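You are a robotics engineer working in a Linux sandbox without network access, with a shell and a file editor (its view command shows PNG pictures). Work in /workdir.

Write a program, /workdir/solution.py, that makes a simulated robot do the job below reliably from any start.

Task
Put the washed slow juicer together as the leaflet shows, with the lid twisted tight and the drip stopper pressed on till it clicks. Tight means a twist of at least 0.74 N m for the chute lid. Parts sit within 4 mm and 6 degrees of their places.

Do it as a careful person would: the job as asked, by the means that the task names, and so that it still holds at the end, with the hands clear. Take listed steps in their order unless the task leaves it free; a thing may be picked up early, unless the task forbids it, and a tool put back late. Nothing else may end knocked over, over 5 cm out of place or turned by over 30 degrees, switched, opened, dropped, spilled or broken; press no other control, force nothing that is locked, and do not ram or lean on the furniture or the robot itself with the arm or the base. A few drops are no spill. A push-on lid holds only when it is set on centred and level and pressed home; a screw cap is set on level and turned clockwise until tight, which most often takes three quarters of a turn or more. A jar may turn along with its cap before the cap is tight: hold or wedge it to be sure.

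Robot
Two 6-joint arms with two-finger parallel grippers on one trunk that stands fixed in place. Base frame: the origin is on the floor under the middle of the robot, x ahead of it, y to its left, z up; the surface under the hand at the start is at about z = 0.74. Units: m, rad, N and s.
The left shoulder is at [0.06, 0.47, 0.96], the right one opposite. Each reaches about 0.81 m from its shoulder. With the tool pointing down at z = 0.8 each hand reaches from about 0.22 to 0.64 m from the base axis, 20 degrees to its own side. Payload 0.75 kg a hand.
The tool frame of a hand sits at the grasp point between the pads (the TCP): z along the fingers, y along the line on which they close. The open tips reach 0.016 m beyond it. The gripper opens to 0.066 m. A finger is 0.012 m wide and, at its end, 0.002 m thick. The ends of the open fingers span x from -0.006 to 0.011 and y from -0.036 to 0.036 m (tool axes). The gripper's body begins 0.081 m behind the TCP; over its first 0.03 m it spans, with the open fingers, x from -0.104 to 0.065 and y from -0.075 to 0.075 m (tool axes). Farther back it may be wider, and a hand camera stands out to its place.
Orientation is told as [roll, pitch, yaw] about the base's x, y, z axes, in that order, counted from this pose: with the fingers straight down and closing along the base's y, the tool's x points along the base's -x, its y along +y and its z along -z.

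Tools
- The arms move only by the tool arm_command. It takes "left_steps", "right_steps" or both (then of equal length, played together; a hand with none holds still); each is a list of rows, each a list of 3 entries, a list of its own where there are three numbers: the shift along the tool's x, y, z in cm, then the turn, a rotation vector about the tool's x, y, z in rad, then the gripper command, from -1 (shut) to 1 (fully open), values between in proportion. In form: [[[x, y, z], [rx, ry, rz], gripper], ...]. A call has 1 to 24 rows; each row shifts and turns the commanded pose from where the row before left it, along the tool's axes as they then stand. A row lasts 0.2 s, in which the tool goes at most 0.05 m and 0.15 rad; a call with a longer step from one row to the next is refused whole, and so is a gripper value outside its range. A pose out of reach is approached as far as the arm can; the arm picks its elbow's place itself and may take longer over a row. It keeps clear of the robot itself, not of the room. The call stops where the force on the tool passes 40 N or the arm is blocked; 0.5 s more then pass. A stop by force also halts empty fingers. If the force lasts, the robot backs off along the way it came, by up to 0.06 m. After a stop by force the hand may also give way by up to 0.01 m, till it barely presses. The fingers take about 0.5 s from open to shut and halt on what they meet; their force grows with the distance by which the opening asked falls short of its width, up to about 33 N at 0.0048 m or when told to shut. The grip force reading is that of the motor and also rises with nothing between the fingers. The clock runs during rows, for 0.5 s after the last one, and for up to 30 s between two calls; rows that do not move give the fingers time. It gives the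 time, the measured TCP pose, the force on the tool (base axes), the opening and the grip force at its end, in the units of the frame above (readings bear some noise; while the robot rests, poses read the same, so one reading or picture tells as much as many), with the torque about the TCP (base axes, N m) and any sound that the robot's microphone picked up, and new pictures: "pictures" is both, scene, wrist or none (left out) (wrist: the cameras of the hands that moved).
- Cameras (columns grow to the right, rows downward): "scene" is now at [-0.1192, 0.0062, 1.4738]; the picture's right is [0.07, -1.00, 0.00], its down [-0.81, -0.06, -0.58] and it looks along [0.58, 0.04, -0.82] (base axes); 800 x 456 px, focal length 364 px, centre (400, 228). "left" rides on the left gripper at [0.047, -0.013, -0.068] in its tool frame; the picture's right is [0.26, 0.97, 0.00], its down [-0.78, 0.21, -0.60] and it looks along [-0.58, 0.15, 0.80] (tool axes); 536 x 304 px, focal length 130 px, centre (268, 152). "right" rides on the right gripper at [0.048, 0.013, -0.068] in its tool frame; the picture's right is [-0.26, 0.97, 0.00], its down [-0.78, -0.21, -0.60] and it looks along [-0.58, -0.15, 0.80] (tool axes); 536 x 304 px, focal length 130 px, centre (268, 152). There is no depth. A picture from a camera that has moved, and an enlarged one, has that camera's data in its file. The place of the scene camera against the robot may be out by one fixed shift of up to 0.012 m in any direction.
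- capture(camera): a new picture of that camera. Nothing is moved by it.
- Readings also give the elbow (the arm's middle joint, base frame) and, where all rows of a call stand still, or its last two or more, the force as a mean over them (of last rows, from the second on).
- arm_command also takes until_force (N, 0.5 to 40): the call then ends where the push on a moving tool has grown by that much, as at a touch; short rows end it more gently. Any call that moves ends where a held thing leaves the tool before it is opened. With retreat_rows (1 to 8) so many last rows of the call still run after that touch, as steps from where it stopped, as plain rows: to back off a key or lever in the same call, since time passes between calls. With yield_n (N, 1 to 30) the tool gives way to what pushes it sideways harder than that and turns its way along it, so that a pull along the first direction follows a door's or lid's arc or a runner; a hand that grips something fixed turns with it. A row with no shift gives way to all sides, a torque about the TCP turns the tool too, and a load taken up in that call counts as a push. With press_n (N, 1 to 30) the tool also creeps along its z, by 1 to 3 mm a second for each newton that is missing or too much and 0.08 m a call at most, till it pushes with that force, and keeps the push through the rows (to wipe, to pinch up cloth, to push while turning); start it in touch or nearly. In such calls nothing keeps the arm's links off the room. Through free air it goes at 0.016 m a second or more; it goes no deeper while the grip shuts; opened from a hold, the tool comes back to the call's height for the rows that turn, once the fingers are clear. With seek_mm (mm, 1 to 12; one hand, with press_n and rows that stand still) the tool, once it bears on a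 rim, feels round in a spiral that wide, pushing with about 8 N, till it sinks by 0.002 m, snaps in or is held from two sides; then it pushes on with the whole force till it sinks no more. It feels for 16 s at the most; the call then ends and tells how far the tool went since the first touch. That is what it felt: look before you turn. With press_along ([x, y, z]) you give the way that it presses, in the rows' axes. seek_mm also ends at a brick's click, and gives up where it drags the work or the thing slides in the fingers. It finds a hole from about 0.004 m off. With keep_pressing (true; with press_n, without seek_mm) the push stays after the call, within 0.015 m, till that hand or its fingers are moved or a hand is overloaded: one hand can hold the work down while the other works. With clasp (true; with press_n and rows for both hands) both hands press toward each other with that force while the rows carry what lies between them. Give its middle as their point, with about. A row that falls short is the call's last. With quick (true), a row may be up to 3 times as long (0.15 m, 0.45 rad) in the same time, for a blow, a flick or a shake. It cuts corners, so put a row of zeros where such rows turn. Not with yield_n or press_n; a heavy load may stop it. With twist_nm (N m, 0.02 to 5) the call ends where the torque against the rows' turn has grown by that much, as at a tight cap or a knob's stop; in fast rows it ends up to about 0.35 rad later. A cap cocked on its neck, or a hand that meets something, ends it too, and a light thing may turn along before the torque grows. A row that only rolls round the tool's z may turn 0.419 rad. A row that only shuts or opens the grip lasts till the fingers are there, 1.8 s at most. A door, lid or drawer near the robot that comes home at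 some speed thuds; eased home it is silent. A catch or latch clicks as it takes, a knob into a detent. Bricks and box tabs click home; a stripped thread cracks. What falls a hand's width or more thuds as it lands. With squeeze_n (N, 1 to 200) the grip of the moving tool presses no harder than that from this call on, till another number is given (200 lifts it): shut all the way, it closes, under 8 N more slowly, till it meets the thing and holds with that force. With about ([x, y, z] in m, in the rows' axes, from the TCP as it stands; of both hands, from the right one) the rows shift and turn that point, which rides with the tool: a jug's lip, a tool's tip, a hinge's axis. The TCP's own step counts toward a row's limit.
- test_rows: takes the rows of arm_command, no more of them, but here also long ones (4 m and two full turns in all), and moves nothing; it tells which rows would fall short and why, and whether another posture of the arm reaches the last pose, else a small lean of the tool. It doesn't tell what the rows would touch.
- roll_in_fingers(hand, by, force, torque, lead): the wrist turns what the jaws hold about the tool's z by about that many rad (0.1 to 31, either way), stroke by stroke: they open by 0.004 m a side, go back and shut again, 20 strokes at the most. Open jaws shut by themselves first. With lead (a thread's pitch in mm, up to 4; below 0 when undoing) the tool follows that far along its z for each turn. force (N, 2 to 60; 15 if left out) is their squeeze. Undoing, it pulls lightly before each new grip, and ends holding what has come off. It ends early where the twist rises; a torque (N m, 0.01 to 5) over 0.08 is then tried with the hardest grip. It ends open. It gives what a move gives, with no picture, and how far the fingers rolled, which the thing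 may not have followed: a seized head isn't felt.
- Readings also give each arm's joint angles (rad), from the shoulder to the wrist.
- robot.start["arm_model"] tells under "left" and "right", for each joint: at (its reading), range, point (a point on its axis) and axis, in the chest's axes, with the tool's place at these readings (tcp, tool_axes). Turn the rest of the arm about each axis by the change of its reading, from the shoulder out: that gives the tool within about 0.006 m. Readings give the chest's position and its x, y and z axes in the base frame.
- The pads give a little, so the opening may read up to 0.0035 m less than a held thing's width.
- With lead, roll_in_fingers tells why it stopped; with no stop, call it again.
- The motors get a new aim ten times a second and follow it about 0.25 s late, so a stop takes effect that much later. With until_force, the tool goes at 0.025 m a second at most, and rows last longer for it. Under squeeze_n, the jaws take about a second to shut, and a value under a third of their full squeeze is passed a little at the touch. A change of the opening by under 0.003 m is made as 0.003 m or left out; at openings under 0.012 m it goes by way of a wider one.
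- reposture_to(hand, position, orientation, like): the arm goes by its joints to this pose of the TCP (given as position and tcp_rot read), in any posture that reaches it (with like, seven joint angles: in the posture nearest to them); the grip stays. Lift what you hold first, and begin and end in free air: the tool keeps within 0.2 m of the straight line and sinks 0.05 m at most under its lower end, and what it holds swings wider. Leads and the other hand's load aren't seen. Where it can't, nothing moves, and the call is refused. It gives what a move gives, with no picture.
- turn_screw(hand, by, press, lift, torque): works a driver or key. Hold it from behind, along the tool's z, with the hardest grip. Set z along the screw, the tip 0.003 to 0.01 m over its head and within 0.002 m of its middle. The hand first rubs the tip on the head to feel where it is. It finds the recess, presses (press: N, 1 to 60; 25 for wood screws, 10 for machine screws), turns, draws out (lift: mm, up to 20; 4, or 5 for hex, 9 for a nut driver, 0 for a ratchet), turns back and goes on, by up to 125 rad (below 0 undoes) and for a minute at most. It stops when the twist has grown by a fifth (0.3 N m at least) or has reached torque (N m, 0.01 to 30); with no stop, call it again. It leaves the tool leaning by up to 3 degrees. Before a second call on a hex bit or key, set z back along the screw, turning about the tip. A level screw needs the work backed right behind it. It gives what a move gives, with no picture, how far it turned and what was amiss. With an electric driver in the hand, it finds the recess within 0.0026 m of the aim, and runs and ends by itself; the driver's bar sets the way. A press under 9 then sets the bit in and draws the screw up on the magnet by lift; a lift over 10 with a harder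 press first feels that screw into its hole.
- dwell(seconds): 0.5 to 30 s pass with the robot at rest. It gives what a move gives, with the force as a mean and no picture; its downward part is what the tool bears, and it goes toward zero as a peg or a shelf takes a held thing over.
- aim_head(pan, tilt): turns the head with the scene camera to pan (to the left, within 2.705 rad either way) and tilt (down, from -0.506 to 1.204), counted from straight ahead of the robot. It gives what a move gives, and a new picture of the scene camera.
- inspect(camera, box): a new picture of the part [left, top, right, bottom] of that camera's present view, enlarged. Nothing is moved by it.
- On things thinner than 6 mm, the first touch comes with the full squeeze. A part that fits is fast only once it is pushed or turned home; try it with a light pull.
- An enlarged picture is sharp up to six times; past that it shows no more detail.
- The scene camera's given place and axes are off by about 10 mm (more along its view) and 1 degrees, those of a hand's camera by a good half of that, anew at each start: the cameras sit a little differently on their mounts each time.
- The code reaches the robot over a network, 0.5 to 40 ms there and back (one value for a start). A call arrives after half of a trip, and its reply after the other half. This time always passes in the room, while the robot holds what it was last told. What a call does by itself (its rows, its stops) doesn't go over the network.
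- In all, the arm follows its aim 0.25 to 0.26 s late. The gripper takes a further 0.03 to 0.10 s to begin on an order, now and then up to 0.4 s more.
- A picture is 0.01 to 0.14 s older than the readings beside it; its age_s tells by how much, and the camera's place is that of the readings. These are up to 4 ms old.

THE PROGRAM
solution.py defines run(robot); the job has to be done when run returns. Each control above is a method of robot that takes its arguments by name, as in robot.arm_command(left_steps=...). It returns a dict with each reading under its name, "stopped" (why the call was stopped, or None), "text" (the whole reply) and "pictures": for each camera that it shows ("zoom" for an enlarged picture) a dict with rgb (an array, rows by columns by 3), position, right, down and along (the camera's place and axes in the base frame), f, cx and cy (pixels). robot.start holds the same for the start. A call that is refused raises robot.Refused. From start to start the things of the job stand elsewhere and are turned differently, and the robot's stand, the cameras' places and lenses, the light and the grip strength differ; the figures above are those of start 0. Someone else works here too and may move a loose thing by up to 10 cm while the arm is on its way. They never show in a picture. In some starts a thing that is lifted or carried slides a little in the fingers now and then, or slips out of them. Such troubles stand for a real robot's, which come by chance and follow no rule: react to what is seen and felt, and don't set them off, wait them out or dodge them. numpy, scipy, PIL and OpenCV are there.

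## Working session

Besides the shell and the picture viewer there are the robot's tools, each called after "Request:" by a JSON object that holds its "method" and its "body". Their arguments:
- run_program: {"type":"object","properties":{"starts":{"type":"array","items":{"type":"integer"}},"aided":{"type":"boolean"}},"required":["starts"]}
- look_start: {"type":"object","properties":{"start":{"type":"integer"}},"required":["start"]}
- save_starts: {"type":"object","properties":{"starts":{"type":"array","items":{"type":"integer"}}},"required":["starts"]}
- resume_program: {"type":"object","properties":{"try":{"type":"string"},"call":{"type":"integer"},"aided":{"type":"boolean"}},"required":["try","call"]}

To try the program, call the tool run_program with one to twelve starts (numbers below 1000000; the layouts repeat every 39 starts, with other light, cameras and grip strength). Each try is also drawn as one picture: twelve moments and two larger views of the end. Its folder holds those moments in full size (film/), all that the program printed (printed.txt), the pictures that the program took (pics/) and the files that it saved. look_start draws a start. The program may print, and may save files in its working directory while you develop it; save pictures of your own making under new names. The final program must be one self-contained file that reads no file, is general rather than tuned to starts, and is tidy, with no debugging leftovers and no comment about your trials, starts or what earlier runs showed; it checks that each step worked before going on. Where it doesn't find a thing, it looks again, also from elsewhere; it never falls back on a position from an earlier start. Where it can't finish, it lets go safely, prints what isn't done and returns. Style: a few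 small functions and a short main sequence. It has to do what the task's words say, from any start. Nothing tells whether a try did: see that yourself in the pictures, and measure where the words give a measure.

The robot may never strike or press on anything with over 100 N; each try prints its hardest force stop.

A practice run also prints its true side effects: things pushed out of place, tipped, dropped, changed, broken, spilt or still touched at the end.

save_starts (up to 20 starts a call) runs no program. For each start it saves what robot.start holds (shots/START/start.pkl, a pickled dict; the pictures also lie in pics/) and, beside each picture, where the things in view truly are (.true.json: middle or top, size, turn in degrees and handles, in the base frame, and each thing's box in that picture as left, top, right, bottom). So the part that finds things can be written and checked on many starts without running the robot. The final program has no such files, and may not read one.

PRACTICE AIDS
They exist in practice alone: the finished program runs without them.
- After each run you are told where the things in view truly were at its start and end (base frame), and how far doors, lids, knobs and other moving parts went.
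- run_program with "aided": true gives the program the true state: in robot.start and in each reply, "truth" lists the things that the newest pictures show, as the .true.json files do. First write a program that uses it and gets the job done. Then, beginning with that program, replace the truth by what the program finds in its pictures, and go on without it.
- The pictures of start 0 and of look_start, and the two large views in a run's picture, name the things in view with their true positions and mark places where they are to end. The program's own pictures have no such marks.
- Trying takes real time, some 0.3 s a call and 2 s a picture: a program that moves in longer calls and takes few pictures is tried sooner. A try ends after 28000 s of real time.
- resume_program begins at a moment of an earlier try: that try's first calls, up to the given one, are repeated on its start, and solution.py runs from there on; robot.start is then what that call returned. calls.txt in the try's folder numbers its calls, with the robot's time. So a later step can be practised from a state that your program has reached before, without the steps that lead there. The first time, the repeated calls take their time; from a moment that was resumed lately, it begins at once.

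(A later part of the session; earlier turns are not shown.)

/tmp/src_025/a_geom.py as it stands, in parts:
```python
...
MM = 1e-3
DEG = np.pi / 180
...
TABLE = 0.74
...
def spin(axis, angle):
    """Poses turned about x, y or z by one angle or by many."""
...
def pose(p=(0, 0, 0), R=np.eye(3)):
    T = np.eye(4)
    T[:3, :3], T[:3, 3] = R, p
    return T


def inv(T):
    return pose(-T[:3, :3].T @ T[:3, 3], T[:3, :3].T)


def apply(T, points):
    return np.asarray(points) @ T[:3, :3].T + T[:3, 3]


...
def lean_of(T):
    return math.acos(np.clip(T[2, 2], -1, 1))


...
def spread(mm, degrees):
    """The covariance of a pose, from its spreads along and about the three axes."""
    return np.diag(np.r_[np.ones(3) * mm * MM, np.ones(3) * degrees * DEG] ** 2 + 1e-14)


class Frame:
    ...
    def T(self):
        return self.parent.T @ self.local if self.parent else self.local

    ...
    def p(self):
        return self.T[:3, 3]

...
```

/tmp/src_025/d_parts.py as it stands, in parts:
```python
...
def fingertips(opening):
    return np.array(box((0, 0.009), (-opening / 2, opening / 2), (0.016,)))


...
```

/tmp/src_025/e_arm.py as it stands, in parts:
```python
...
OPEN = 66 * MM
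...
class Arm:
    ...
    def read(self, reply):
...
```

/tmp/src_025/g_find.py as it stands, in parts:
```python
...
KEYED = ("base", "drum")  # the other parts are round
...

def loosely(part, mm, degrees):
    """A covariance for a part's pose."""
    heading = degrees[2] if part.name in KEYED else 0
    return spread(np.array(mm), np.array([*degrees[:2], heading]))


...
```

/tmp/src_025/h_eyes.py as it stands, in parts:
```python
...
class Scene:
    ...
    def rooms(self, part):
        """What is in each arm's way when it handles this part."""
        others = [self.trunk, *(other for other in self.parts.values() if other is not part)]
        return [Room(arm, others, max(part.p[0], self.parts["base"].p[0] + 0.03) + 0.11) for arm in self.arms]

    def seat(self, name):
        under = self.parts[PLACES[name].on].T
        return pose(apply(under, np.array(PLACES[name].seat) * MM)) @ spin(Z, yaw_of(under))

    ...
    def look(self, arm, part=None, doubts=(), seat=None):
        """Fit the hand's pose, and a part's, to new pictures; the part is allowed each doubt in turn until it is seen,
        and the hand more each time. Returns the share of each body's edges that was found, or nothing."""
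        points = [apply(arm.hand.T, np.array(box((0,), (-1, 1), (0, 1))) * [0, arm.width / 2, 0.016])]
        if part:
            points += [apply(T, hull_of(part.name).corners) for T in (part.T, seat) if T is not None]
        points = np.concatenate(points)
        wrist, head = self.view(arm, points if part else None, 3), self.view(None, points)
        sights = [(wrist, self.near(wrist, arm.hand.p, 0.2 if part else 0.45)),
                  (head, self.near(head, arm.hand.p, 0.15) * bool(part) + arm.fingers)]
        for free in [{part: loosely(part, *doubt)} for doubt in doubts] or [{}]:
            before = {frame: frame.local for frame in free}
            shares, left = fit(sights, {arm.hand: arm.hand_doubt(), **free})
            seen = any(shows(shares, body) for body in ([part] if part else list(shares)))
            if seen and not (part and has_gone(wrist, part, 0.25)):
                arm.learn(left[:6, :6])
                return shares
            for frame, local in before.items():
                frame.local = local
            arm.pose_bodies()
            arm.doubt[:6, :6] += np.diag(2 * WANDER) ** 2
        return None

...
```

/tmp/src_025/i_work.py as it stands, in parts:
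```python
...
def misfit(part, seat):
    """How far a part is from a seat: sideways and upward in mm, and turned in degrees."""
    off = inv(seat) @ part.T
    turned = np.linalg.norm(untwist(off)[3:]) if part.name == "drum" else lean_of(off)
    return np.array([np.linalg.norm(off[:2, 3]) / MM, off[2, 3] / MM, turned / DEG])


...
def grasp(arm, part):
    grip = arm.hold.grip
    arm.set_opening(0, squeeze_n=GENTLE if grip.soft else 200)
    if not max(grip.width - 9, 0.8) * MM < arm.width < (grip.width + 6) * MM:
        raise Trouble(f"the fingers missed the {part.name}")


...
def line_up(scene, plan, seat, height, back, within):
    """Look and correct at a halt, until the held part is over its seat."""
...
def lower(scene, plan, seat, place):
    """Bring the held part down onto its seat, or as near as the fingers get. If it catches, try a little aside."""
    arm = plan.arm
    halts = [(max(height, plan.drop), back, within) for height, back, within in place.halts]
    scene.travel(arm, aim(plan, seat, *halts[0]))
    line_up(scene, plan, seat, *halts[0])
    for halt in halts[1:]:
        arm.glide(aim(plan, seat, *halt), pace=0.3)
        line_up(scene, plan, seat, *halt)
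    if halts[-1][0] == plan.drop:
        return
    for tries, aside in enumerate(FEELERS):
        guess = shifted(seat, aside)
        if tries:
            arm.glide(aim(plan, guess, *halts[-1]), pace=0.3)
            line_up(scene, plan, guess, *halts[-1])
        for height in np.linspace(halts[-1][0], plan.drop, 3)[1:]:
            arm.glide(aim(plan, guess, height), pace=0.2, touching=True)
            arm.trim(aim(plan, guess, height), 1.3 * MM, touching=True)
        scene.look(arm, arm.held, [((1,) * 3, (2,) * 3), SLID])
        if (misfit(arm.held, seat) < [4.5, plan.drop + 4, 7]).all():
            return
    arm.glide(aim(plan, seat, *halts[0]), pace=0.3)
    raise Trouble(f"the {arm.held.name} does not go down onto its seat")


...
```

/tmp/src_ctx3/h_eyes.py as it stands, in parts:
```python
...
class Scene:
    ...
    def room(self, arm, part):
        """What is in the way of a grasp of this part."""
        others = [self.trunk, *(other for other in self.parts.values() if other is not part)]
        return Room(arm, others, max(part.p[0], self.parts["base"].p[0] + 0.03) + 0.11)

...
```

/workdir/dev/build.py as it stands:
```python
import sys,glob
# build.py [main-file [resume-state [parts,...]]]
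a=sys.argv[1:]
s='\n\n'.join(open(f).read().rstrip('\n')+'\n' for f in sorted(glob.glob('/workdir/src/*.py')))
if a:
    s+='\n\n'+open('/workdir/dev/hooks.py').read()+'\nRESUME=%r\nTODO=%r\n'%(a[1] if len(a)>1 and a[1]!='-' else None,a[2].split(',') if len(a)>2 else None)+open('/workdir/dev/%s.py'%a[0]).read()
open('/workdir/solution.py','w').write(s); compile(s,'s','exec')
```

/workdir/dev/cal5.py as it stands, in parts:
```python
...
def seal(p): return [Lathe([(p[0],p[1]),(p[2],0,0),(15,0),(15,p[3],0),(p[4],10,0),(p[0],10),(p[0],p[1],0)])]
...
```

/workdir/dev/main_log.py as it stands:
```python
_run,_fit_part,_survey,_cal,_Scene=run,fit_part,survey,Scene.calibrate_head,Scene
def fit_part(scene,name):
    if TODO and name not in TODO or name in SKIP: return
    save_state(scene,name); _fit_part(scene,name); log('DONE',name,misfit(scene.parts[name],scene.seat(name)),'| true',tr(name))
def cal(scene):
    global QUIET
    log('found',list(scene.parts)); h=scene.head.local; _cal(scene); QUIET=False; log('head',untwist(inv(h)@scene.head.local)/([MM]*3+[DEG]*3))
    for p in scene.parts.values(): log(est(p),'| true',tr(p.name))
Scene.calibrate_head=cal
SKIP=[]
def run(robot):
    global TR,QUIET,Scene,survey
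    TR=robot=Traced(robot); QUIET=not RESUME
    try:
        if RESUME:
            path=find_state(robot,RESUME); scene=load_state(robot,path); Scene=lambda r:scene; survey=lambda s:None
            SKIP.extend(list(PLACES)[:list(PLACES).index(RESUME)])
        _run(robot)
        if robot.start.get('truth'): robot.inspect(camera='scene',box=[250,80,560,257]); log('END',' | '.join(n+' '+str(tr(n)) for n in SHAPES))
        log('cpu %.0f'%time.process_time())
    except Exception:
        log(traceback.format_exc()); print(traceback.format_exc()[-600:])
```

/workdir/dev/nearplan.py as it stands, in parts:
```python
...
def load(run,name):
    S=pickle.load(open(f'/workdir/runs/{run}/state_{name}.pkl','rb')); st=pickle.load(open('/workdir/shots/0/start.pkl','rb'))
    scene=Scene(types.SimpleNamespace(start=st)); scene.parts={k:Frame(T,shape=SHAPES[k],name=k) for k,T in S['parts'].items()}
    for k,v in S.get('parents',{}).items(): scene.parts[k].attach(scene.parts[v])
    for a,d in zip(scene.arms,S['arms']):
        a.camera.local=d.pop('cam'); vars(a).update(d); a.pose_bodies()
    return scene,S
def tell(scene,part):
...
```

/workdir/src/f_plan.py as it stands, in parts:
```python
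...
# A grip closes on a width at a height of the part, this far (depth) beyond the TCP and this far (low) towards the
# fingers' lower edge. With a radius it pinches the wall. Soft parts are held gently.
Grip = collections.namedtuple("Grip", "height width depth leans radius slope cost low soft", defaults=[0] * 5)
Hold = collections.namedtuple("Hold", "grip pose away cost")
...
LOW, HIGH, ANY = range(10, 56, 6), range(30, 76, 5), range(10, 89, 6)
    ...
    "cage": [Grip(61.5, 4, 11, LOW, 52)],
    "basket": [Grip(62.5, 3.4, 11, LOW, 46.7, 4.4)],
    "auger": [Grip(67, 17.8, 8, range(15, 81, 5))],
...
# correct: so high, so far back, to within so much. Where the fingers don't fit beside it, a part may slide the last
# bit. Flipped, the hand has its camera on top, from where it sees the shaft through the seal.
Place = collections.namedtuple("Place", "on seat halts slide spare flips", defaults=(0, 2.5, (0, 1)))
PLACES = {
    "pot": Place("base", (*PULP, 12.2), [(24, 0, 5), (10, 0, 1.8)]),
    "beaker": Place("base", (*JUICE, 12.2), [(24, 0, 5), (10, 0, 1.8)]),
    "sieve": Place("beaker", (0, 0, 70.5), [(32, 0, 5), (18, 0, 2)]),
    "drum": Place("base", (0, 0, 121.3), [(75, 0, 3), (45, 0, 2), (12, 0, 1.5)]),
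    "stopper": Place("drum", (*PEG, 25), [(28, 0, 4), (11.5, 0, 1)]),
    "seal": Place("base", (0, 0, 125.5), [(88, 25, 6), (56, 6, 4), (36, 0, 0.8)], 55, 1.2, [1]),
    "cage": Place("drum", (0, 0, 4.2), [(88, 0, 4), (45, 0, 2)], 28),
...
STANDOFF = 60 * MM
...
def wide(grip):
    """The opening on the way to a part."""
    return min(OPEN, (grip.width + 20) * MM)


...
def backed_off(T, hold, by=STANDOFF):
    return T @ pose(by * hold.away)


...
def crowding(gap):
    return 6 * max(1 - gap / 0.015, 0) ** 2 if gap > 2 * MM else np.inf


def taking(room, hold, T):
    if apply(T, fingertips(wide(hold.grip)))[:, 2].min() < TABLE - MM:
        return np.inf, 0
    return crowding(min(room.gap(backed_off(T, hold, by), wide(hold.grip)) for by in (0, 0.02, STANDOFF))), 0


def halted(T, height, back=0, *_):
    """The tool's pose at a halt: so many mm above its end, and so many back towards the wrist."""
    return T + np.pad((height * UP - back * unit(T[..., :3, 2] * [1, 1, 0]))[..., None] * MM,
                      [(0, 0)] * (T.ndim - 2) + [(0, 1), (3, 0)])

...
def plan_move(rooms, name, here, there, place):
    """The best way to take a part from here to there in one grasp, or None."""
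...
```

```bash
cd /workdir; awk '$1>=385 && $1<=440' runs/025_start81/log.txt | cut -c1-260 | grep -v "per view"
```

```text
385 452s   travel l miss 10
387 452s   fit pot:0.82 cage:0.58 base:0.74 bask:0.92 lid:0.78 drum:0.71 seal:0.77 siev:0.92 stop:1.00 f:0.33 | hand [-0.  -1.1  0.7  0.2 -0.2  0.2] basket [ 1.8  3.2 -0.7  2.7 -1.5 -0. ] 1.0s
387 452s       basket 480.9 34.5 z198.0 t1.4 y-130 | true 487 32 z196..267 t2 y11
388 455s   glide l x1 miss [ 1.1 -0.2 -1.1] 0.4deg F [-10.2  12.1  -5.5] Mz -0.06 w2.1
390 455s   fit pot:0.80 cage:0.68 base:0.71 bask:0.93 lid:0.74 drum:0.72 seal:0.89 siev:0.92 stop:0.97 f:0.37 | hand [-0.1 -0.2 -0.6  0.   0.1 -0.2] basket [ 0.1  0.2 -0.   0.1 -0.1  0. ] 1.1s
390 455s       basket 484.3 38.8 z215.2 t0.4 y-129 | true 491 36 z214..283 t1 y12
390 455s - line_up basket (88, 0, 3) misfit [ 1.1 89.8  0.4] 3.5s
391 458s   glide l x1 miss [-0.   0.6  2.5] 0.5deg F [ 1.6 -3.5  3. ] Mz 0.07 w2.1
393 458s   fit pot:0.85 cage:0.60 base:0.72 bask:0.83 lid:0.70 drum:0.72 siev:0.90 seal:0.80 stop:0.97 f:0.35 | hand [0.  0.3 0.2 0.  0.  0. ] basket [ 0.1  0.  -0.1 -0.  -0.   0. ] 1.2s
393 458s       basket 485.6 38.3 z167.5 t0.5 y-129 | true 492 36 z167..236 t0 y11
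393 458s - line_up basket (45, 0, 1.8) misfit [ 0.3 42.1  0.5] 2.0s
394 462s   glide l x1 miss [-1.1 -0.   4.6] 0.4deg F [ 11.1 -11.7   1.3] Mz -0.11 w2.1
398 464s   trim l x4 miss [0.1 0.2 3.1] 0.2deg F [ 1.7 -1.8 -2.8] Mz -0.05 w1.8
399 466s   glide l x1 miss [ 1.5 -0.9  1.9] 0.4deg F [-3.6  2.6 -3.6] Mz 0.02 w1.8
403 468s   trim l x4 miss [ 1.  -0.   1.4] 0.2deg F [-4.9  4.6 -2.8] Mz -0.01 w1.8
405 468s   fit pot:0.89 cage:0.50 base:0.72 bask:0.78 lid:0.78 drum:0.74 siev:0.94 stop:0.97 f:0.82 | hand [ 0.  -0.1 -0.   0.  -0.1  0.1] basket [ 1.5  3.1 -0.9  2.7 -1.4  0. ] 1.1s
405 468s       basket 485.0 37.1 z142.0 t3.0 y-129 | true 491 35 z139..213 t3 y12
407 473s   glide l x1 miss [ 0.7  2.2 -0. ] 0.4deg F [-10.   11.   -4.8] Mz -0.1 w11.9
409 473s   fit pot:0.89 cage:0.55 base:0.73 bask:0.88 lid:0.81 drum:0.76 seal:0.75 beak:0.05 siev:0.92 stop:1.00 f:0.51 | hand [-0.1 -0.4 -0.1 -0.  -0.  -0. ] basket [ 2.7  4.4 11.3  1.2 -0.2 -0. ] 1.0s
409 473s       basket 489.0 36.0 z136.7 t1.2 y-93 | true 495 34 z135..206 t1 y13
409 473s - set_down  9.6s
410 479s   travel l miss 4
410 479s - clear_hands  0.2s
413 479s   fit base:0.73 drum:0.76 | base [ 0. -0. -0. -0.  0. -0.] drum [ 0.1 -0.1 -0.1 -0.2 -0.  -0. ] 0.3s
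413 479s       base 460.7 40.7 z0.0 t0.0 y-94 | true 467 38 z0..182 t0 y-94
413 479s       drum 474.1 37.4 z121.1 t0.1 y-93 | true 481 35 z120..200 t0 y-93
413 479s - take_stock basket misfit [ 5.2 11.4  1.2] | true 495 34 z135..206 t1 y13 | base base 460.7 40.7 z0.0 t0.0 y-94 true 467 38 z0..182 t0 y-94 1.2s
413 479s PLAN basket right lean 40 flip 0 pinch 1 cost 14.4 drop 21 10.4s
413 479s - plan_part  10.4s
414 495s   travel r miss 9
416 495s   fit cage:0.54 base:0.75 bask:0.89 drum:0.78 seal:0.30 stop:0.98 f:0.88 | hand [-0.5 -0.2  0.7 -0.   0.1 -0. ] basket [ 0.1  0.3 -0.2  0.1 -0.  -0. ] 0.9s
416 495s       basket 489.2 35.9 z136.6 t1.3 y-93 | true 495 34 z135..206 t1 y13
418 495s   fit cage:0.56 base:0.72 bask:0.89 drum:0.78 seal:0.30 stop:0.95 f:0.88 | hand [-0.5 -0.   0.1  0.  -0.2  0. ] basket [-0.   0.1 -0.1 -0.   0.  -0. ] 1.2s
418 495s       basket 489.2 35.9 z136.5 t1.3 y-93 | true 495 34 z135..206 t1 y13
419 500s   glide r x1 miss [0.9 1.4 1.9] 0.2deg F [0.8 1.3 3.5] Mz -0.01 w23.1
421 502s   trim r x2 miss [0.7 1.  1.4] 0.1deg F [-6.3 -6.2 -1.3] Mz 0.0 w23.1
422 507s - grasp w8.4 g32.8 0.0s
423 509s   glide r x1 miss [ 6.8 -3.1 18.6] 2.3deg F [-2.5 -0.8 -9.1] Mz -0.12 w8.0
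425 509s   fit cage:0.24 base:0.69 bask:0.41 drum:0.25 stop:0.50 pot:0.10 seal:0.20 f:0.13 | hand [-2.8  0.9 -1.2 -0.  -0.5  0.2] basket [-2.3  0.8 -0.5 -6.4  6.8 -0. ] 1.0s
425 509s       basket 485.9 38.1 z160.7 t8.9 y-93 | true 485 37 z156..246 t10 y16
425 509s   fit cage:0.26 base:0.61 bask:0.60 drum:0.22 stop:0.51 pot:0.10 seal:0.20 f:0.03 | hand [-4.5  2.9 -5.1 -0.6 -0.7  1.1] basket [-3.5 -0.7 -1.3 -5.5  7.7  0. ] 1.0s
425 509s       basket 481.7 39.8 z165.2 t10.1 y-93 | true 485 37 z156..246 t10 y16
425 509s TROUBLE in pick_up Trouble the basket is not seen in the fingers
428 513s   fit cage:0.25 base:0.73 bask:0.22 drum:0.24 stop:0.24 pot:0.10 f:0.73 | hand [ 0.8  0.7 -1.5 -0.2  0.3 -0.2] basket [ 0.3  0.2  0.9  0.   0.1 -0. ] 1.1s
428 513s       basket 477.8 37.4 z161.5 t1.6 y-92 | true 484 38 z158..247 t10 y16
428 513s   fit cage:0.28 base:0.71 bask:0.55 drum:0.24 stop:0.22 pot:0.10 seal:0.20 f:0.41 | hand [-2.   2.7 -6.5  0.1  0.  -0.2] basket [-8.6  3.1 -0.8 -5.9  9.2  0. ] 1.1s
428 513s       basket 482.9 41.0 z165.1 t10.0 y-93 | true 484 38 z158..247 t10 y16
429 517s   glide r x1 miss [1.  0.3 2.5] 0.9deg F [-15.1 -13.6  -8.9] Mz 0.02 w7.7
430 522s   travel r miss 7
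432 522s   fit pot:0.50 bask:0.26 lid:0.99 f:0.89 f:0.92 | hand [-0.8  0.9  0.3 -0.3 -0.1  0.4] basket [-0.6 -0.9  1.3 -4.3  2.4  0. ] 0.4s
432 522s       basket 304.2 -155.9 z36.4 t4.2 y-22 | true 309 -161 z34..121 t11 y88
432 522s   fit pot:0.04 bask:0.58 lid:0.99 f:0.89 f:0.84 | hand [-10.4   5.9  -3.1  -0.5  -1.2   0.5] basket [ 2.1 -5.  -1.6 -6.1  9.2  0. ] 0.5s
432 522s       basket 302.4 -158.6 z42.9 t11.3 y-22 | true 309 -161 z34..121 t11 y88
433 526s   glide r x1 miss [ -3.6  -4.7 -18.6] 2.0deg F [-4.2 -5.7 22.1] Mz 0.01 w8.0
436 529s   glide r x1 miss [-0.5  0.7 -0.5] 0.3deg F [ 1.3  1.  -5.1] Mz 0.0 w11.9
436 529s - put_aside  5.2s
437 534s   travel r miss 2
437 534s - clear_hands  5.4s
440 534s   fit base:0.82 drum:0.14 | base [ 0.   0.1  0.  -0.   0.   0. ] drum [-0.2 -0.2 -0.   0.1 -0.1  0.1] 0.3s
440 534s       base 460.7 40.6 z0.0 t0.0 y-94 | true 467 38 z0..182 t0 y-94
440 534s       drum 473.9 37.7 z121.1 t0.2 y-93 | true 307 -173 z0..80 t0 y-18
440 534s - take_stock basket misfit [ 264.3 -108.4    2.1] | true 310 -162 z4..82 t4 y90 | base base 460.7 40.6 z0.0 t0.0 y-94 true 467 38 z0..182 t0 y-94 1.2s
440 534s PLAN basket left lean 28 flip 0 pinch 1 cost 9.2 drop 20 8.0s
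440 534s - plan_part  8.1s
```

```bash
cd /workdir; awk '/STATE seal/{p=1} /STATE cage/{p=0} p' runs/025_start95/log.txt | grep -v "per view" | cut -c1-230 | sed -e 's/fit .*| hand/fit hand/' | head -120
```

```text
281 340s STATE seal {'arm_command': '124:332s', 'aim_head': '1:3s', 'inspectscene': '102:202s', 'inspectleft': '29:41s', 'inspectright': '25:36s'} cpu 163 mem 242400
281 340s - clear_hands  0.0s
284 340s   fit base:0.75 drum:0.80 | base [-0.1  0.1  0.  -0.   0.  -0. ] drum [ 0.1  0.1 -0.1  0.  -0.  -0.1] 0.3s
284 340s       base 453.0 -40.2 z0.0 t0.0 y-96 | true 455 -32 z0..182 t0 y-96
284 340s       drum 465.8 -43.7 z121.3 t0.1 y-97 | true 469 -36 z120..200 t0 y-97
284 340s - take_stock seal misfit [ 205.5 -125.5    0. ] | true 292 -120 z0..10 t0 y164 | base base 453.0 -40.2 z0.0 t0.0 y-96 true 455 -32 z0..182 t0 y-96 1.1s
284 340s PLAN seal right lean 14 flip 1 pinch 0 cost 12.6 drop 22 9.5s
284 340s - plan_part  9.5s
285 356s   travel r miss 6
287 356s   fit hand [-0.7  0.3  0.  -0.1 -0.  -0.1] seal [ 0. -0. -0.  0.  0. -0.] 0.2s
287 356s       seal 289.4 -127.1 z-0.0 t0.0 y-0 | true 292 -120 z0..10 t0 y164
289 356s   fit hand [-0.1 -0.   0.1 -0.   0.   0. ] seal [ 0.  0.  0.  0.  0. -0.] 0.2s
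289 356s       seal 289.4 -127.1 z-0.0 t0.0 y-0 | true 292 -120 z0..10 t0 y164
290 358s   glide r x1 miss [-1.4  0.   0.1] 0.2deg F [-3.5 -4.1  4.1] Mz -0.04 w49.9
294 361s   trim r x4 miss [-0.  -1.1  0.1] 0.5deg F [-1.6 -1.8  0.8] Mz -0.02 w49.9
295 364s - grasp w27.1 g4.5 0.0s
296 365s   glide r x1 miss [-0.6 -0.7  0.6] 0.2deg F [-0.3 -0.8 -4.9] Mz -0.01 w27.1
298 365s   fit hand [-0.4 -0.2  0.2  0.  -0.1  0. ] seal [ 1.   0.7  0.7  0.3  0.9 -0. ] 0.2s
298 365s       seal 290.8 -125.9 z39.8 t1.0 y0 | true 294 -119 z40..50 t1 y164
298 365s - pick_up  2.0s
299 369s   travel r miss 3
301 369s   fit hand [-0.4 -0.4 -0.1 -0.1 -0.1 -0. ] seal [-0.1 -0.1 -0.4 -0.3  0.1 -0. ] 0.8s
301 369s       seal 465.0 -68.2 z210.7 t0.6 y-1 | true 468 -60 z210..221 t0 y168
301 369s - line_up seal (88, 25, 6) misfit [27.9 85.2  0.6] 1.3s
302 371s   glide r x1 miss [-1.3  0.8  1. ] 0.2deg F [-10.9 -10.2  -1.7] Mz 0.08 w27.1
304 371s   fit hand [-0.  -0.5 -0.4 -0.2 -0.  -0.1] seal [ 0.   0.   0.1 -0.  -0.  -0. ] 0.9s
304 371s       seal 475.4 -49.3 z180.9 t0.3 y-0 | true 478 -41 z180..191 t1 y168
304 371s - line_up seal (56, 6, 4) misfit [ 6.6 55.4  0.3] 1.4s
305 374s   glide r x1 miss [-1.5  0.5  1.1] 0.2deg F [ 0.8 -0.3  2.4] Mz 0.07 w27.1
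307 374s   fit hand [ 0.1  0.2  0.2 -0.   0.1 -0.2] seal [-0.  -0.  -0.1 -0.   0.1  0. ] 0.8s
307 374s       seal 478.6 -43.4 z160.1 t0.2 y-0 | true 481 -35 z160..170 t1 y168
311 378s   trim r x4 miss [-0.3 -0.3  0.6] 0.5deg F [-8.5 -6.8 -1.5] Mz 0.05 w27.1
313 378s   fit hand [-0.3 -0.3 -0.2  0.  -0.  -0.1] seal [ 0.  -0.   0.  -0.1  0.  -0. ] 0.8s
313 378s       seal 476.7 -42.9 z161.1 t0.6 y-0 | true 479 -35 z161..171 t0 y168
313 378s - line_up seal (36, 0, 0.8) misfit [ 0.2 35.6  0.6] 2.8s
314 381s   glide r x1 miss [-0.5 -0.2 -0.9] 0.3deg F [10.   8.1  0.3] Mz 0.05 w27.1
315 382s   glide r x1 miss [-0.9 -1.8 -4.6] 0.4deg F [9.  9.7 4.4] Mz -0.09 w27.6
319 385s   trim r x4 miss [-0.2 -0.6 -2.2] 0.5deg F [-9.3 -8.3 -1.4] Mz -0.02 w29.3
321 385s   fit hand [-0.1  0.3  0.1 -0.1  0.1 -0.1] seal [-0.6 -0.4  1.8 -1.8 -0.6  0. ] 0.9s
321 385s       seal 476.6 -42.7 z151.5 t2.1 y-0 | true 480 -35 z147..164 t11 y169
321 385s   fit hand [ 0.1  0.2  0.2 -0.1 -0.  -0.7] seal [-0.7 -0.6  2.4 -7.3  5.6  0. ] 0.8s
321 385s       seal 477.0 -42.3 z152.2 t9.5 y1 | true 480 -35 z147..164 t11 y169
322 390s   glide r x1 miss [-0.8 -0.5  3.8] 0.7deg F [11.1 11.3 -1. ] Mz -0.04 w29.0
324 390s   fit hand [0.2 0.6 1.1 0.1 0.1 0.2] seal [-0.  -0.   0.1 -0.3  0.3 -0. ] 0.7s
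324 390s       seal 476.9 -42.1 z156.9 t1.2 y-1 | true 479 -35 z155..167 t4 y168
328 394s   trim r x4 miss [-0.4 -0.7  0.9] 1.2deg F [1.1 1.9 0. ] Mz 0.08 w29.3
330 394s   fit hand [ 0.   0.1 -0.8 -0.   0.2  0.1] seal [ 0.1 -0.1  0.  -0.3  0.  -0. ] 0.6s
330 394s       seal 475.6 -42.6 z161.3 t1.1 y0 | true 478 -35 z158..171 t4 y169
330 394s - line_up seal (36, 0, 0.8) misfit [ 0.3 35.8  1.1] 2.2s
331 396s   glide r x1 miss [-2.2 -0.5 -6.7] 0.6deg F [11.5  7.2  2.6] Mz 0.12 w29.0
335 399s   trim r x4 miss [-0.8 -0.4 -3. ] 1.1deg F [-0.3 -1.   3.6] Mz 0.07 w29.0
336 400s   glide r x1 miss [-2.2 -0.9 -9.3] 1.1deg F [-5.5 -6.8  3.3] Mz 0.07 w29.0
340 403s   trim r x4 miss [-2.1 -0.8 -9.1] 1.0deg F [-5.7 -4.7  4.2] Mz -0.06 w29.0
342 403s   fit hand [ 0.3 -0.  -1.1 -0.3 -0.   0.1] seal [-0.2 -0.1 -0.2 -0.2 -0.3  0. ] 0.7s
342 403s       seal 477.3 -42.2 z157.7 t1.3 y-1 | true 480 -34 z153..166 t4 y168
343 405s   glide r x1 miss [ 1.  -1.  -1.4] 0.4deg F [-9.1 -7.9 -0.4] Mz -0.09 w29.0
345 405s   fit hand [-0.4 -0.1  0.9  0.1  0.  -0. ] seal [ 0.  -0.  -0.2 -0.3 -0.3  0. ] 0.8s
345 405s       seal 477.3 -41.8 z161.7 t0.5 y-0 | true 480 -34 z159..172 t4 y169
346 407s   trim r x1 miss [ 0.1 -0.   0.1] 0.6deg F [-2.9 -2.4 -0.9] Mz 0.07 w29.0
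348 407s   fit hand [-0.1  0.2 -0.1 -0.   0.1  0. ] seal [ 0.   0.   0.3  0.1 -0.  -0. ] 0.8s
348 407s       seal 478.5 -43.1 z161.8 t0.6 y-0 | true 481 -35 z159..172 t4 y169
348 407s - line_up seal (36, 0, 0.8) misfit [ 0.2 36.3  0.6] 2.6s
349 410s   glide r x1 miss [-0.8 -0.3 -4.1] 0.4deg F [0.1 1.6 4.5] Mz -0.06 w29.0
353 412s   trim r x4 miss [-0.1 -0.2 -3. ] 0.4deg F [-5.1 -4.6  2.8] Mz -0.02 w29.0
354 414s   glide r x1 miss [-0.8 -0.6 -9. ] 0.9deg F [ 3.5  1.9 11. ] Mz 0.18 w29.0
358 416s   trim r x4 miss [-0.8 -1.2 -8.8] 0.7deg F [-8.8 -7.7  5.7] Mz -0.06 w29.0
360 416s   fit hand [-0.3 -0.2  1.2  0.3 -0.1  0.1] seal [-0.2  0.1 -0.2  0.4  0.  -0. ] 0.8s
360 416s       seal 478.9 -41.2 z155.1 t1.1 y-0 | true 481 -34 z153..166 t4 y169
361 419s   glide r x1 miss [-0.7  1.   2.9] 0.2deg F [ 3.7  1.8 -4.4] Mz 0.06 w29.0
363 419s   fit hand [ 0.5  0.4 -1.  -0.1  0.2 -0.1] seal [ 0.1 -0.2  0.2 -1.   0.5  0. ] 0.8s
363 419s       seal 477.9 -42.6 z159.9 t1.0 y-0 | true 480 -35 z157..171 t5 y169
367 423s   trim r x4 miss [ 0.1 -0.8 -0.4] 0.9deg F [4.2 3.8 0.6] Mz 0.08 w29.0
369 423s   fit hand [-0.1 -0.3  0.  -0.   0.  -0. ] seal [-0.  -0.2  0.1 -1.   0.2  0. ] 0.8s
369 423s       seal 476.3 -40.7 z161.8 t1.6 y0 | true 478 -33 z158..172 t5 y170
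373 427s   trim r x4 miss [ 0.5 -0.3 -0.5] 1.8deg F [-4.2 -4.2 -1.1] Mz 0.08 w29.0
375 427s   fit hand [ 0.1 -0.1  0.   0.   0.1 -0.1] seal [ 0.1 -0.   0.2 -0.4  0.3 -0. ] 0.8s
375 427s       seal 476.2 -41.2 z162.1 t2.2 y0 | true 478 -33 z158..172 t5 y170
375 427s - line_up seal (36, 0, 0.8) misfit [ 0.7 36.6  2.2] 4.1s
376 430s   glide r x1 miss [-0.5 -0.5 -4. ] 0.3deg F [9.5 9.6 2.3] Mz 0.0 w29.0
380 433s   trim r x4 miss [-0.4 -0.3 -3.5] 0.3deg F [-4.7 -5.6  1.4] Mz 0.05 w29.0
381 434s   glide r x1 miss [-1.4 -1.  -9.9] 0.9deg F [ 2.6  0.5 10.1] Mz -0.02 w29.0
385 437s   trim r x4 miss [-1.3 -0.9 -9.6] 0.6deg F [-5.6 -6.3  5.2] Mz 0.06 w29.0
387 437s   fit hand [-0.3 -0.5  0.7  0.1 -0.1  0.4] seal [-0.1 -0.2 -0.4 -1.1 -0.2  0. ] 0.8s
387 437s       seal 477.6 -40.3 z156.2 t0.7 y-0 | true 480 -33 z154..167 t4 y170
388 439s   glide r x1 miss [-0.1 -0.9  0. ] 0.1deg F [ 9.5  9.5 -1.3] Mz -0.11 w29.0
390 439s   fit hand [-0.4  0.8  0.2  0.  -0.1 -0.1] seal [ 0.  -0.   0.2 -0.3  0.4 -0. ] 0.9s
390 439s       seal 477.7 -44.0 z161.3 t0.6 y-0 | true 480 -36 z160..172 t3 y170
394 444s   trim r x4 miss [ 0.1  0.3 -0.7] 1.0deg F [ 0.1 -0.6  0. ] Mz -0.03 w29.0
396 444s   fit hand [ 0.2  0.  -0.2  0.1  0.1 -0. ] seal [ 0.  -0.   0.1 -0.1  0.2 -0. ] 0.8s
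396 444s       seal 476.7 -44.7 z162.5 t1.2 y0 | true 479 -37 z160..173 t3 y170
396 444s - line_up seal (36, 0, 0.8) misfit [ 0.4 37.   1.2] 2.8s
397 446s   glide r x1 miss [-2.4 -0.5 -9.2] 0.8deg F [9.1 7.1 4.1] Mz -0.03 w29.0
401 449s   trim r x4 miss [-1.1 -0.8 -6. ] 0.9deg F [-4.4 -3.2  2.8] Mz -0.1 w29.0
402 450s   glide r x1 miss [ -3.8  -2.3 -12.4] 1.6deg F [ 7.9  4.9 10.3] Mz 0.11 w29.0
406 454s   trim r x4 miss [ -2.7  -2.1 -12.7] 2.4deg F [9.5 7.4 7.6] Mz 0.17 w29.0
408 454s   fit hand [ 0.3 -0.5  0.1 -0.  -0.   0.1] seal [-0.  -0.1 -0.  -0.3  0.1 -0. ] 1.0s
408 454s       seal 479.4 -41.6 z160.7 t2.0 y-0 | true 482 -33 z158..171 t4 y169
409 458s   glide r x1 miss [-0.   1.2  1. ] 0.2deg F [ 2.7  2.1 -3.7] Mz 0.01 w29.0
409 458s TROUBLE in set_down Trouble the seal does not go down onto its seat
412 459s   fit hand [-0.1  0.7 -0.4 -0.1  0.  -0.3] seal [ 0.   0.  -0.1 -0.2  0.1 -0. ] 0.9s
412 459s       seal 466.9 -67.1 z213.2 t0.2 y0 | true 469 -59 z211..223 t4 y170
413 462s   glide r x1 miss [1.8 0.7 0.9] 0.4deg F [ 1.6  2.6 -4.5] Mz 0.05 w29.0
414 467s   travel r miss 3
416 467s   fit hand [-0.1  0.2 -0.1  0.   0.1  0.3] seal [-0.1 -0.  -0.6  0.1  0.7 -0. ] 0.2s
416 467s       seal 357.2 -218.4 z32.0 t1.0 y107 | true 361 -211 z30..42 t4 y-83
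417 470s   glide r x1 miss [ 0.9 -1.3 -3.1] 0.4deg F [-0.9  0.7  6.1] Mz -0.01 w29.0
420 473s   glide r x1 miss [ 0.9 -1.7  1.6] 0.4deg F [-0.5  1.6 -4.3] Mz -0.02 w33.1
420 473s - put_aside  2.7s
421 477s   travel r miss 5
421 477s - clear_hands  2.8s
424 477s   fit base:0.77 drum:0.82 | base [ 0.1 -0.1  0.  -0.   0.   0. ] drum [ 0.1 -0.3 -0.2  0.   0.   1.2] 0.3s
424 477s       base 452.9 -40.4 z0.0 t0.0 y-96 | true 455 -32 z0..182 t0 y-96
424 477s       drum 465.4 -44.2 z121.2 t0.1 y-96 | true 469 -36 z120..200 t0 y-95
424 477s - take_stock seal misfit [ 214.4 -124.1    0.4] | true 359 -211 z0..10 t0 y-81 | base base 452.9 -40.4 z0.0 t0.0 y-96 true 455 -32 z0..182 t0 y-96 1.4s
424 477s PLAN seal right lean 14 flip 1 pinch 0 cost 10.8 drop 21 7.1s
424 477s - plan_part  7.1s
425 489s   travel r miss 5
427 489s   fit hand [ 0.3  0.5 -0.8 -0.   0.   0.5] seal [ 0.5 -0.9 -1.1  0.3 -0.2 -0. ] 0.2s
427 489s       seal 355.4 -218.4 z0.3 t0.3 y107 | true 359 -211 z0..10 t0 y-81
429 489s   fit hand [-0.1  0.1 -0.  -0.  -0.   0.3] seal [-0. -0.  0.  0. -0.  0.] 0.2s
```

```bash
cd /workdir; python3 - <<'E'
import re
def sub(f,a,b):
    s=open(f).read(); assert s.count(a)==1,(f,a,s.count(a)); open(f,'w').write(s.replace(a,b))
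sub('src/f_plan.py','''def taking(room, hold, T):
    if apply(T, fingertips(wide(hold.grip)))[:, 2].min() < TABLE - MM:
        return np.inf, 0
    return crowding(min(room.gap(backed_off(T, hold, by), wide(hold.grip)) for by in (0, 0.02, STANDOFF))), 0
''','''def taking(room, hold, T):
    """The cost of taking a part with the tool at T. Nothing else may come between the fingers."""
    opening = wide(hold.grip)
    if apply(T, fingertips(opening))[:, 2].min() < TABLE - MM:
        return np.inf, 0
    gap = min(room.gap(backed_off(T, hold, by), opening) for by in (0, 0.02, STANDOFF))
    if gap > 2 * MM and min(room.gap(T, width) for width in np.linspace(hold.grip.width * MM, opening, 4)[:3]) < MM:
        return np.inf, 0
    return crowding(gap), 0
''')
sub('src/i_work.py','(grip.width + 6) * MM','(grip.width + 3) * MM')
sub('src/g_find.py','''def loosely(part, mm, degrees):
    """A covariance for a part's pose."""
    heading = degrees[2] if part.name in KEYED else 0
    return spread(np.array(mm), np.array([*degrees[:2], heading]))
''','''def loosely(part, mm, degrees, pivot=(0, 0, 0)):
    """A covariance for a part's pose; it tilts about a point of its own."""
    lever, heading = np.eye(6), degrees[2] if part.name in KEYED else 0
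    lever[:3, 3:] = np.cross(np.eye(3), pivot)
    return lever @ spread(np.array(mm), np.array([*degrees[:2], heading])) @ lever.T
''')
sub('src/h_eyes.py','''        for free in [{part: loosely(part, *doubt)} for doubt in doubts] or [{}]:
''','''        pivot = inv(part.local)[:3, 3] if part and part is arm.held else (0, 0, 0)
        for free in [{part: loosely(part, *doubt, pivot)} for doubt in doubts] or [{}]:
''')
sub('src/i_work.py','''        if (misfit(arm.held, seat) < [4.5, plan.drop + 4, 7]).all():
            return
''','''        if (misfit(arm.held, seat) - (0, plan.drop, 0) < place.leeway).all():
            if plan.drop and misfit(arm.held, guess)[0] > 2.2:
                line_up(scene, plan, guess, plan.drop, 0, halts[-1][2])
            return
''')
sub('src/f_plan.py','''# bit. Flipped, the hand has its camera on top, from where it sees the shaft through the seal.
Place = collections.namedtuple("Place", "on seat halts slide spare flips", defaults=(0, 2.5, (0, 1)))
''','''# bit. Flipped, the hand has its camera on top, from where it sees the shaft through the seal. A part is let go if it
# has come within the leeway: sideways, upward and tilted.
Place = collections.namedtuple("Place", "on seat halts slide spare flips leeway", defaults=(0, 2.5, (0, 1), (4.5, 4, 7)))
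''')
sub('src/f_plan.py','55, 1.2, [1]),','55, 1.2, [1], (3, 16, 16)),')
E
awk 'length>120{print FILENAME": "FNR}' src/*.py; cat dev/lib.py; sed -n 1,22p src/g_find.py; grep -n "PLAN basket\|PLAN cage" runs/02[35]_start*/log.txt | cut -d: -f1,3 | cut -c6-110
```

```text
src/f_plan.py: 31
import sys,pickle,glob,os,time; sys.path.insert(0,'/workdir/dev')
from show import sheet
import util
for _f in sorted(glob.glob('/workdir/src/*.py')): exec(compile(open(_f).read(),_f,'exec'))
np.set_printoptions(precision=2,suppress=True,linewidth=170)
def camT(P):
    R=np.c_[P['right'],P['down'],P['along']]; u,_,v=np.linalg.svd(R); return pose(P['position'],u@v)
def overlay(view,bodies,k=1,crop=True,pad=25,step=5):
    im=cv2.resize(view.rgb,None,fx=k,fy=k,interpolation=cv2.INTER_CUBIC); U=[]
    for b in bodies:
        p,t=view.outline(b,bodies,step)
        if not len(p): continue
        uv=view.project(p); d=view.misses(uv,view.normals(p,t))[1]; U.append(uv)
        for (u,v),e in zip(uv,d): cv2.circle(im,(int(((u+.5)*k-.5)*16),int(((v+.5)*k-.5)*16)),10,(0,255,0) if e<1.3 else (255,0,255),-1,cv2.LINE_AA,4)
    if crop and U:
        U=np.concatenate(U)*k; a=np.maximum(U.min(0)-pad,0).astype(int); b=(U.max(0)+pad).astype(int); im=im[a[1]:b[1],a[0]:b[0]]
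    return np.ascontiguousarray(im)
def fitsize(im,w,h=None):
    s=min(w/im.shape[1],(h or w)/im.shape[0]); return cv2.resize(im,None,fx=s,fy=s,interpolation=cv2.INTER_AREA if s<1 else cv2.INTER_CUBIC)
# ---------------------------------------------------------------- finding parts

WORKTOP = np.array([(0.18, -0.68), (0.79, 0.68)])
KEYED = ("base", "drum")  # the other parts are round
# How far a part may be from where it is thought to be: in mm along its axes, and in degrees about them.
STANDING, FALLEN, ASKEW = ((3, 3, 0), (0, 0, 3)), ((5, 5, 5), (9, 9, 3)), ((9, 9, 9), (12, 12, 9))
HELD, SLID = ((0.7,) * 3, (1.5,) * 3), ((5,) * 3, (10,) * 3)
SEATED, CAUGHT = ((2, 2, 3), (2, 2, 2)), ((2, 2, 3), (8, 8, 2))


def shows(shares, part):
    """Whether enough of a part's edges were found. Those of clear parts are faint."""
    return shares[part] > (0.42 if part.name in ("beaker", "drum") else 0.55)


def stands(part):
    return abs(part.p[2] - TABLE) < MM and lean_of(part.T) < DEG


def bounds(part):
    return apply(part.T, hull_of(part.name).corners)

023_start40/log.txt:327 409s PLAN cage left lean 40 flip 0 pinch 1 cost 11.7 drop 24 3.2s
023_start40/log.txt:371 460s PLAN basket left lean 34 flip 0 pinch 1 cost 10.6 drop 20 3.8s
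023_start41/log.txt:409 462s PLAN cage left lean 28 flip 0 pinch 1 cost 10.4 drop 23 3.9s
023_start41/log.txt:450 510s PLAN basket left lean 22 flip 0 pinch 1 cost 9.3 drop 19 4.4s
023_start43/log.txt:360 396s PLAN cage left lean 34 flip 0 pinch 1 cost 11.2 drop 24 2.5s
023_start43/log.txt:396 438s PLAN basket left lean 34 flip 0 pinch 1 cost 10.2 drop 20 2.7s
023_start44/log.txt:346 381s PLAN cage left lean 10 flip 0 pinch 1 cost 8.5 drop 22 7.8s
023_start44/log.txt:382 429s PLAN basket left lean 11 flip 0 pinch 1 cost 7.4 drop 18 9.5s
023_start46/log.txt:313 365s PLAN cage left lean 22 flip 0 pinch 1 cost 10.3 drop 23 4.4s
023_start46/log.txt:354 412s PLAN basket left lean 22 flip 0 pinch 1 cost 8.9 drop 19 3.7s
023_start48/log.txt:334 387s PLAN cage left lean 34 flip 0 pinch 1 cost 11.1 drop 24 3.1s
023_start48/log.txt:372 431s PLAN basket left lean 34 flip 0 pinch 1 cost 10.2 drop 20 2.8s
023_start53/log.txt:307 358s PLAN cage left lean 34 flip 0 pinch 1 cost 11.2 drop 24 3.0s
023_start53/log.txt:344 401s PLAN basket left lean 34 flip 0 pinch 1 cost 10.3 drop 20 2.9s
023_start55/log.txt:326 369s PLAN cage left lean 46 flip 0 pinch 1 cost 12.1 drop 24 1.3s
023_start55/log.txt:368 414s PLAN basket left lean 46 flip 0 pinch 1 cost 11.4 drop 21 1.3s
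023_start58/log.txt:341 387s PLAN cage left lean 46 flip 0 pinch 1 cost 12.2 drop 24 1.2s
023_start58/log.txt:392 440s PLAN basket left lean 46 flip 1 pinch 1 cost 11.5 drop 20 1.2s
025_start50/log.txt:238 349s PLAN basket left lean 22 flip 0 pinch 1 cost 2.0 drop 0 0.1s
025_start50/log.txt:442 601s PLAN cage left lean 34 flip 1 pinch 1 cost 11.6 drop 22 2.6s
025_start50/log.txt:482 652s PLAN basket left lean 34 flip 0 pinch 1 cost 9.6 drop 20 5.4s
025_start78/log.txt:343 411s PLAN cage left lean 28 flip 0 pinch 1 cost 10.5 drop 23 4.8s
025_start78/log.txt:385 459s PLAN basket left lean 28 flip 0 pinch 1 cost 9.8 drop 20 4.3s
025_start81/log.txt:339 386s PLAN cage left lean 22 flip 0 pinch 1 cost 9.6 drop 22 6.6s
025_start81/log.txt:374 428s PLAN basket left lean 22 flip 0 pinch 1 cost 8.9 drop 19 6.5s
025_start81/log.txt:413 479s PLAN basket right lean 40 flip 0 pinch 1 cost 14.4 drop 21 10.4s
025_start81/log.txt:440 534s PLAN basket left lean 28 flip 0 pinch 1 cost 9.2 drop 20 8.0s
025_start81/log.txt:462 569s PLAN basket left lean 28 flip 0 pinch 1 cost 9.2 drop 19 7.1s
025_start81/log.txt:474 596s PLAN basket left lean 34 flip 0 pinch 1 cost 9.5 drop 20 7.5s
025_start81/log.txt:499 648s PLAN basket left lean 28 flip 0 pinch 1 cost 9.4 drop 19 7.4s
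025_start84/log.txt:328 397s PLAN cage left lean 46 flip 1 pinch 1 cost 12.2 drop 22 1.6s
025_start84/log.txt:366 441s PLAN basket left lean 40 flip 1 pinch 1 cost 11.1 drop 19 1.6s
025_start86/log.txt:286 363s PLAN cage left lean 28 flip 0 pinch 1 cost 10.7 drop 23 3.5s
025_start86/log.txt:321 403s PLAN basket left lean 28 flip 0 pinch 1 cost 9.6 drop 19 3.7s
025_start88/log.txt:360 434s PLAN cage left lean 40 flip 0 pinch 1 cost 11.6 drop 23 2.1s
025_start88/log.txt:400 480s PLAN basket left lean 40 flip 0 pinch 1 cost 10.8 drop 20 2.5s
025_start89/log.txt:223 318s PLAN basket right lean 28 flip 0 pinch 1 cost 2.5 drop 0 0.1s
025_start89/log.txt:435 600s PLAN cage left lean 34 flip 1 pinch 1 cost 11.6 drop 22 2.7s
025_start89/log.txt:475 651s PLAN basket left lean 34 flip 0 pinch 1 cost 10.1 drop 20 5.1s
025_start90/log.txt:311 388s PLAN cage left lean 40 flip 0 pinch 1 cost 11.6 drop 24 2.3s
025_start90/log.txt:352 432s PLAN basket left lean 40 flip 1 pinch 1 cost 10.9 drop 19 2.1s
025_start93/log.txt:301 404s PLAN cage left lean 22 flip 0 pinch 1 cost 9.5 drop 22 5.3s
025_start93/log.txt:341 450s PLAN basket left lean 17 flip 0 pinch 1 cost 8.5 drop 19 7.5s
025_start95/log.txt:506 557s PLAN cage left lean 34 flip 0 pinch 1 cost 10.9 drop 24 3.2s
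025_start95/log.txt:545 601s PLAN basket left lean 34 flip 0 pinch 1 cost 10.2 drop 20 3.1s
```

```bash
cd /workdir; python3 - <<'E'
def sub(f,a,b):
    s=open(f).read(); assert s.count(a)==1,(f,a,s.count(a)); open(f,'w').write(s.replace(a,b))
sub('src/f_plan.py','''Place = collections.namedtuple("Place", "on seat halts slide spare flips leeway", defaults=(0, 2.5, (0, 1), (4.5, 4, 7)))
''','''Place = collections.namedtuple("Place", "on seat halts slide spare flips leeway",
                               defaults=(0, 2.5, (0, 1), (4.5, 4, 7)))
''')
sub('src/f_plan.py','''# fingers' lower edge. With a radius it pinches the wall. Soft parts are held gently.
Grip = collections.namedtuple("Grip", "height width depth leans radius slope cost low soft", defaults=[0] * 5)''','''# fingers' lower edge. With a radius it pinches the wall. Soft parts are held gently; a snug grip opens only a little.
Grip = collections.namedtuple("Grip", "height width depth leans radius slope cost low soft snug", defaults=[0] * 6)''')
sub('src/f_plan.py','return min(OPEN, (grip.width + 20) * MM)','return min(OPEN, (grip.width + (9 if grip.snug else 20)) * MM)')
sub('src/f_plan.py','''    "basket": [Grip(62.5, 3.4, 11, LOW, 46.7, 4.4)],''','''    "basket": [Grip(62.5, 3.4, 11, LOW, 46.7, 4.4), Grip(64.5, 3.4, 12, LOW, 46.9, 4.4, cost=9, snug=True)],''')
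E
cat > dev/caught.py <<'E'
from nearplan import *
for run in ('025_start81','025_start86','023_start55'):
    scene,S=load(run,'basket'); part=scene.parts['basket']; seat=scene.seat('basket')
    print(run,'table',tell(scene,part),flush=True)
    for a in (0,90,180,270):
        for r,z,t in((5,11.3,1.2),(3,6,8)):
            part.local=seat@spin(Z,a*DEG)@pose((r*MM,0,z*MM))@spin(Y,-t*DEG)
            t0=time.process_time(); p=plan_move(scene.rooms(part),'basket',part.T,seat,PLACES['basket'])
            print(' ',a,r,z,t,p and '%s lean %.0f snug %d cost %.1f drop %.0f'%(p.arm.name,180-lean_of(p.hold.pose)/DEG,p.hold.grip.snug,p.cost,p.drop),'%.0fs'%(time.process_time()-t0),flush=True)
E
export OMP_NUM_THREADS=1 OPENBLAS_NUM_THREADS=1; cd dev; timeout 570 python3 caught.py
```

```text
025_start81 table bask>seat-l22f0 (5s)
  0 5 11.3 1.2 left lean 17 snug 1 cost 22.8 drop 17 17s
  0 3 6 8 left lean 22 snug 1 cost 20.5 drop 17 18s
  90 5 11.3 1.2 left lean 17 snug 1 cost 21.9 drop 16 17s
  90 3 6 8 left lean 22 snug 1 cost 20.7 drop 17 20s
  180 5 11.3 1.2 None 17s
  180 3 6 8 left lean 28 snug 1 cost 20.5 drop 18 17s
  270 5 11.3 1.2 None 18s
  270 3 6 8 left lean 28 snug 1 cost 20.5 drop 17 16s
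025_start86 table bask>seat-l28f0 (4s)
  0 5 11.3 1.2 None 13s
  0 3 6 8 left lean 28 snug 1 cost 21.6 drop 17 14s
  90 5 11.3 1.2 None 14s
  90 3 6 8 left lean 28 snug 1 cost 21.9 drop 18 16s
  180 5 11.3 1.2 None 15s
  180 3 6 8 left lean 34 snug 1 cost 21.4 drop 17 14s
  270 5 11.3 1.2 None 15s
  270 3 6 8 left lean 34 snug 1 cost 21.7 drop 18 14s
023_start55 table bask>seat-l46f0 (2s)
  0 5 11.3 1.2 None 4s
  0 3 6 8 right lean 52 snug 1 cost 28.9 drop 18 4s
  90 5 11.3 1.2 None 4s
  90 3 6 8 None 5s
  180 5 11.3 1.2 None 4s
  180 3 6 8 left lean 52 snug 1 cost 23.9 drop 20 3s
  270 5 11.3 1.2 None 4s
  270 3 6 8 left lean 52 snug 1 cost 23.8 drop 18 2s
```

```bash
cd /workdir; sed -i 's/Grip(64.5, 3.4, 12, LOW, 46.9, 4.4, cost=9, snug=True)/Grip(65.5, 3.4, 13, LOW, 46.9, 4.4, cost=9, snug=True)/; s/(9 if grip.snug else 20)/(8 if grip.snug else 20)/' src/f_plan.py; export OMP_NUM_THREADS=1 OPENBLAS_NUM_THREADS=1; cd dev; sed -i 's/for r,z,t in((5,11.3,1.2),(3,6,8))/for r,z,t in((5,11.3,1.2),)/' caught.py; timeout 570 python3 caught.py; cat ../runs/025_start81/calls.txt | sed -n 405,416p | cut -c1-150
```

```text
025_start81 table bask>seat-l22f0 (6s)
  0 5 11.3 1.2 left lean 22 snug 1 cost 20.3 drop 16 20s
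  90 5 11.3 1.2 left lean 22 snug 1 cost 19.9 drop 14 18s
  180 5 11.3 1.2 left lean 28 snug 1 cost 21.2 drop 15 20s
  270 5 11.3 1.2 left lean 22 snug 1 cost 25.8 drop 14 19s
025_start86 table bask>seat-l28f0 (4s)
  0 5 11.3 1.2 left lean 28 snug 1 cost 21.6 drop 16 15s
  90 5 11.3 1.2 left lean 28 snug 1 cost 20.8 drop 15 14s
  180 5 11.3 1.2 None 14s
  270 5 11.3 1.2 None 13s
023_start55 table bask>seat-l46f0 (1s)
  0 5 11.3 1.2 None 4s
  90 5 11.3 1.2 None 4s
  180 5 11.3 1.2 None 4s
  270 5 11.3 1.2 None 3s
405 468.6 s inspect
406 471.6 s arm_command
407 473.1 s arm_command
408 473.1 s inspect
409 473.2 s inspect
410 479.1 s arm_command
411 479.1 s inspect
412 479.1 s inspect
413 479.8 s inspect
414 495.3 s arm_command
415 495.3 s inspect
416 495.5 s inspect
```

```bash
cd /workdir; sed "s|Scene=lambda r:scene; survey=lambda s:None|Scene=lambda r:scene; survey=lambda s:log('on seat',find_on_seat(s,s.parts['basket'],s.seat('basket')),est(s.parts['basket']))|; s|path=find_state(robot,RESUME)|path='/workdir/runs/025_start81/state_basket.pkl'|" dev/main_log.py > dev/main_caught.py; python3 dev/build.py main_caught basket basket,auger; tail -15 solution.py
```

```text
    for p in scene.parts.values(): log(est(p),'| true',tr(p.name))
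Scene.calibrate_head=cal
SKIP=[]
def run(robot):
    global TR,QUIET,Scene,survey
    TR=robot=Traced(robot); QUIET=not RESUME
    try:
        if RESUME:
            path='/workdir/runs/025_start81/state_basket.pkl'; scene=load_state(robot,path); Scene=lambda r:scene; survey=lambda s:log('on seat',find_on_seat(s,s.parts['basket'],s.seat('basket')),est(s.parts['basket']))
            SKIP.extend(list(PLACES)[:list(PLACES).index(RESUME)])
        _run(robot)
        if robot.start.get('truth'): robot.inspect(camera='scene',box=[250,80,560,257]); log('END',' | '.join(n+' '+str(tr(n)) for n in SHAPES))
        log('cpu %.0f'%time.process_time())
    except Exception:
        log(traceback.format_exc()); print(traceback.format_exc()[-600:])
```

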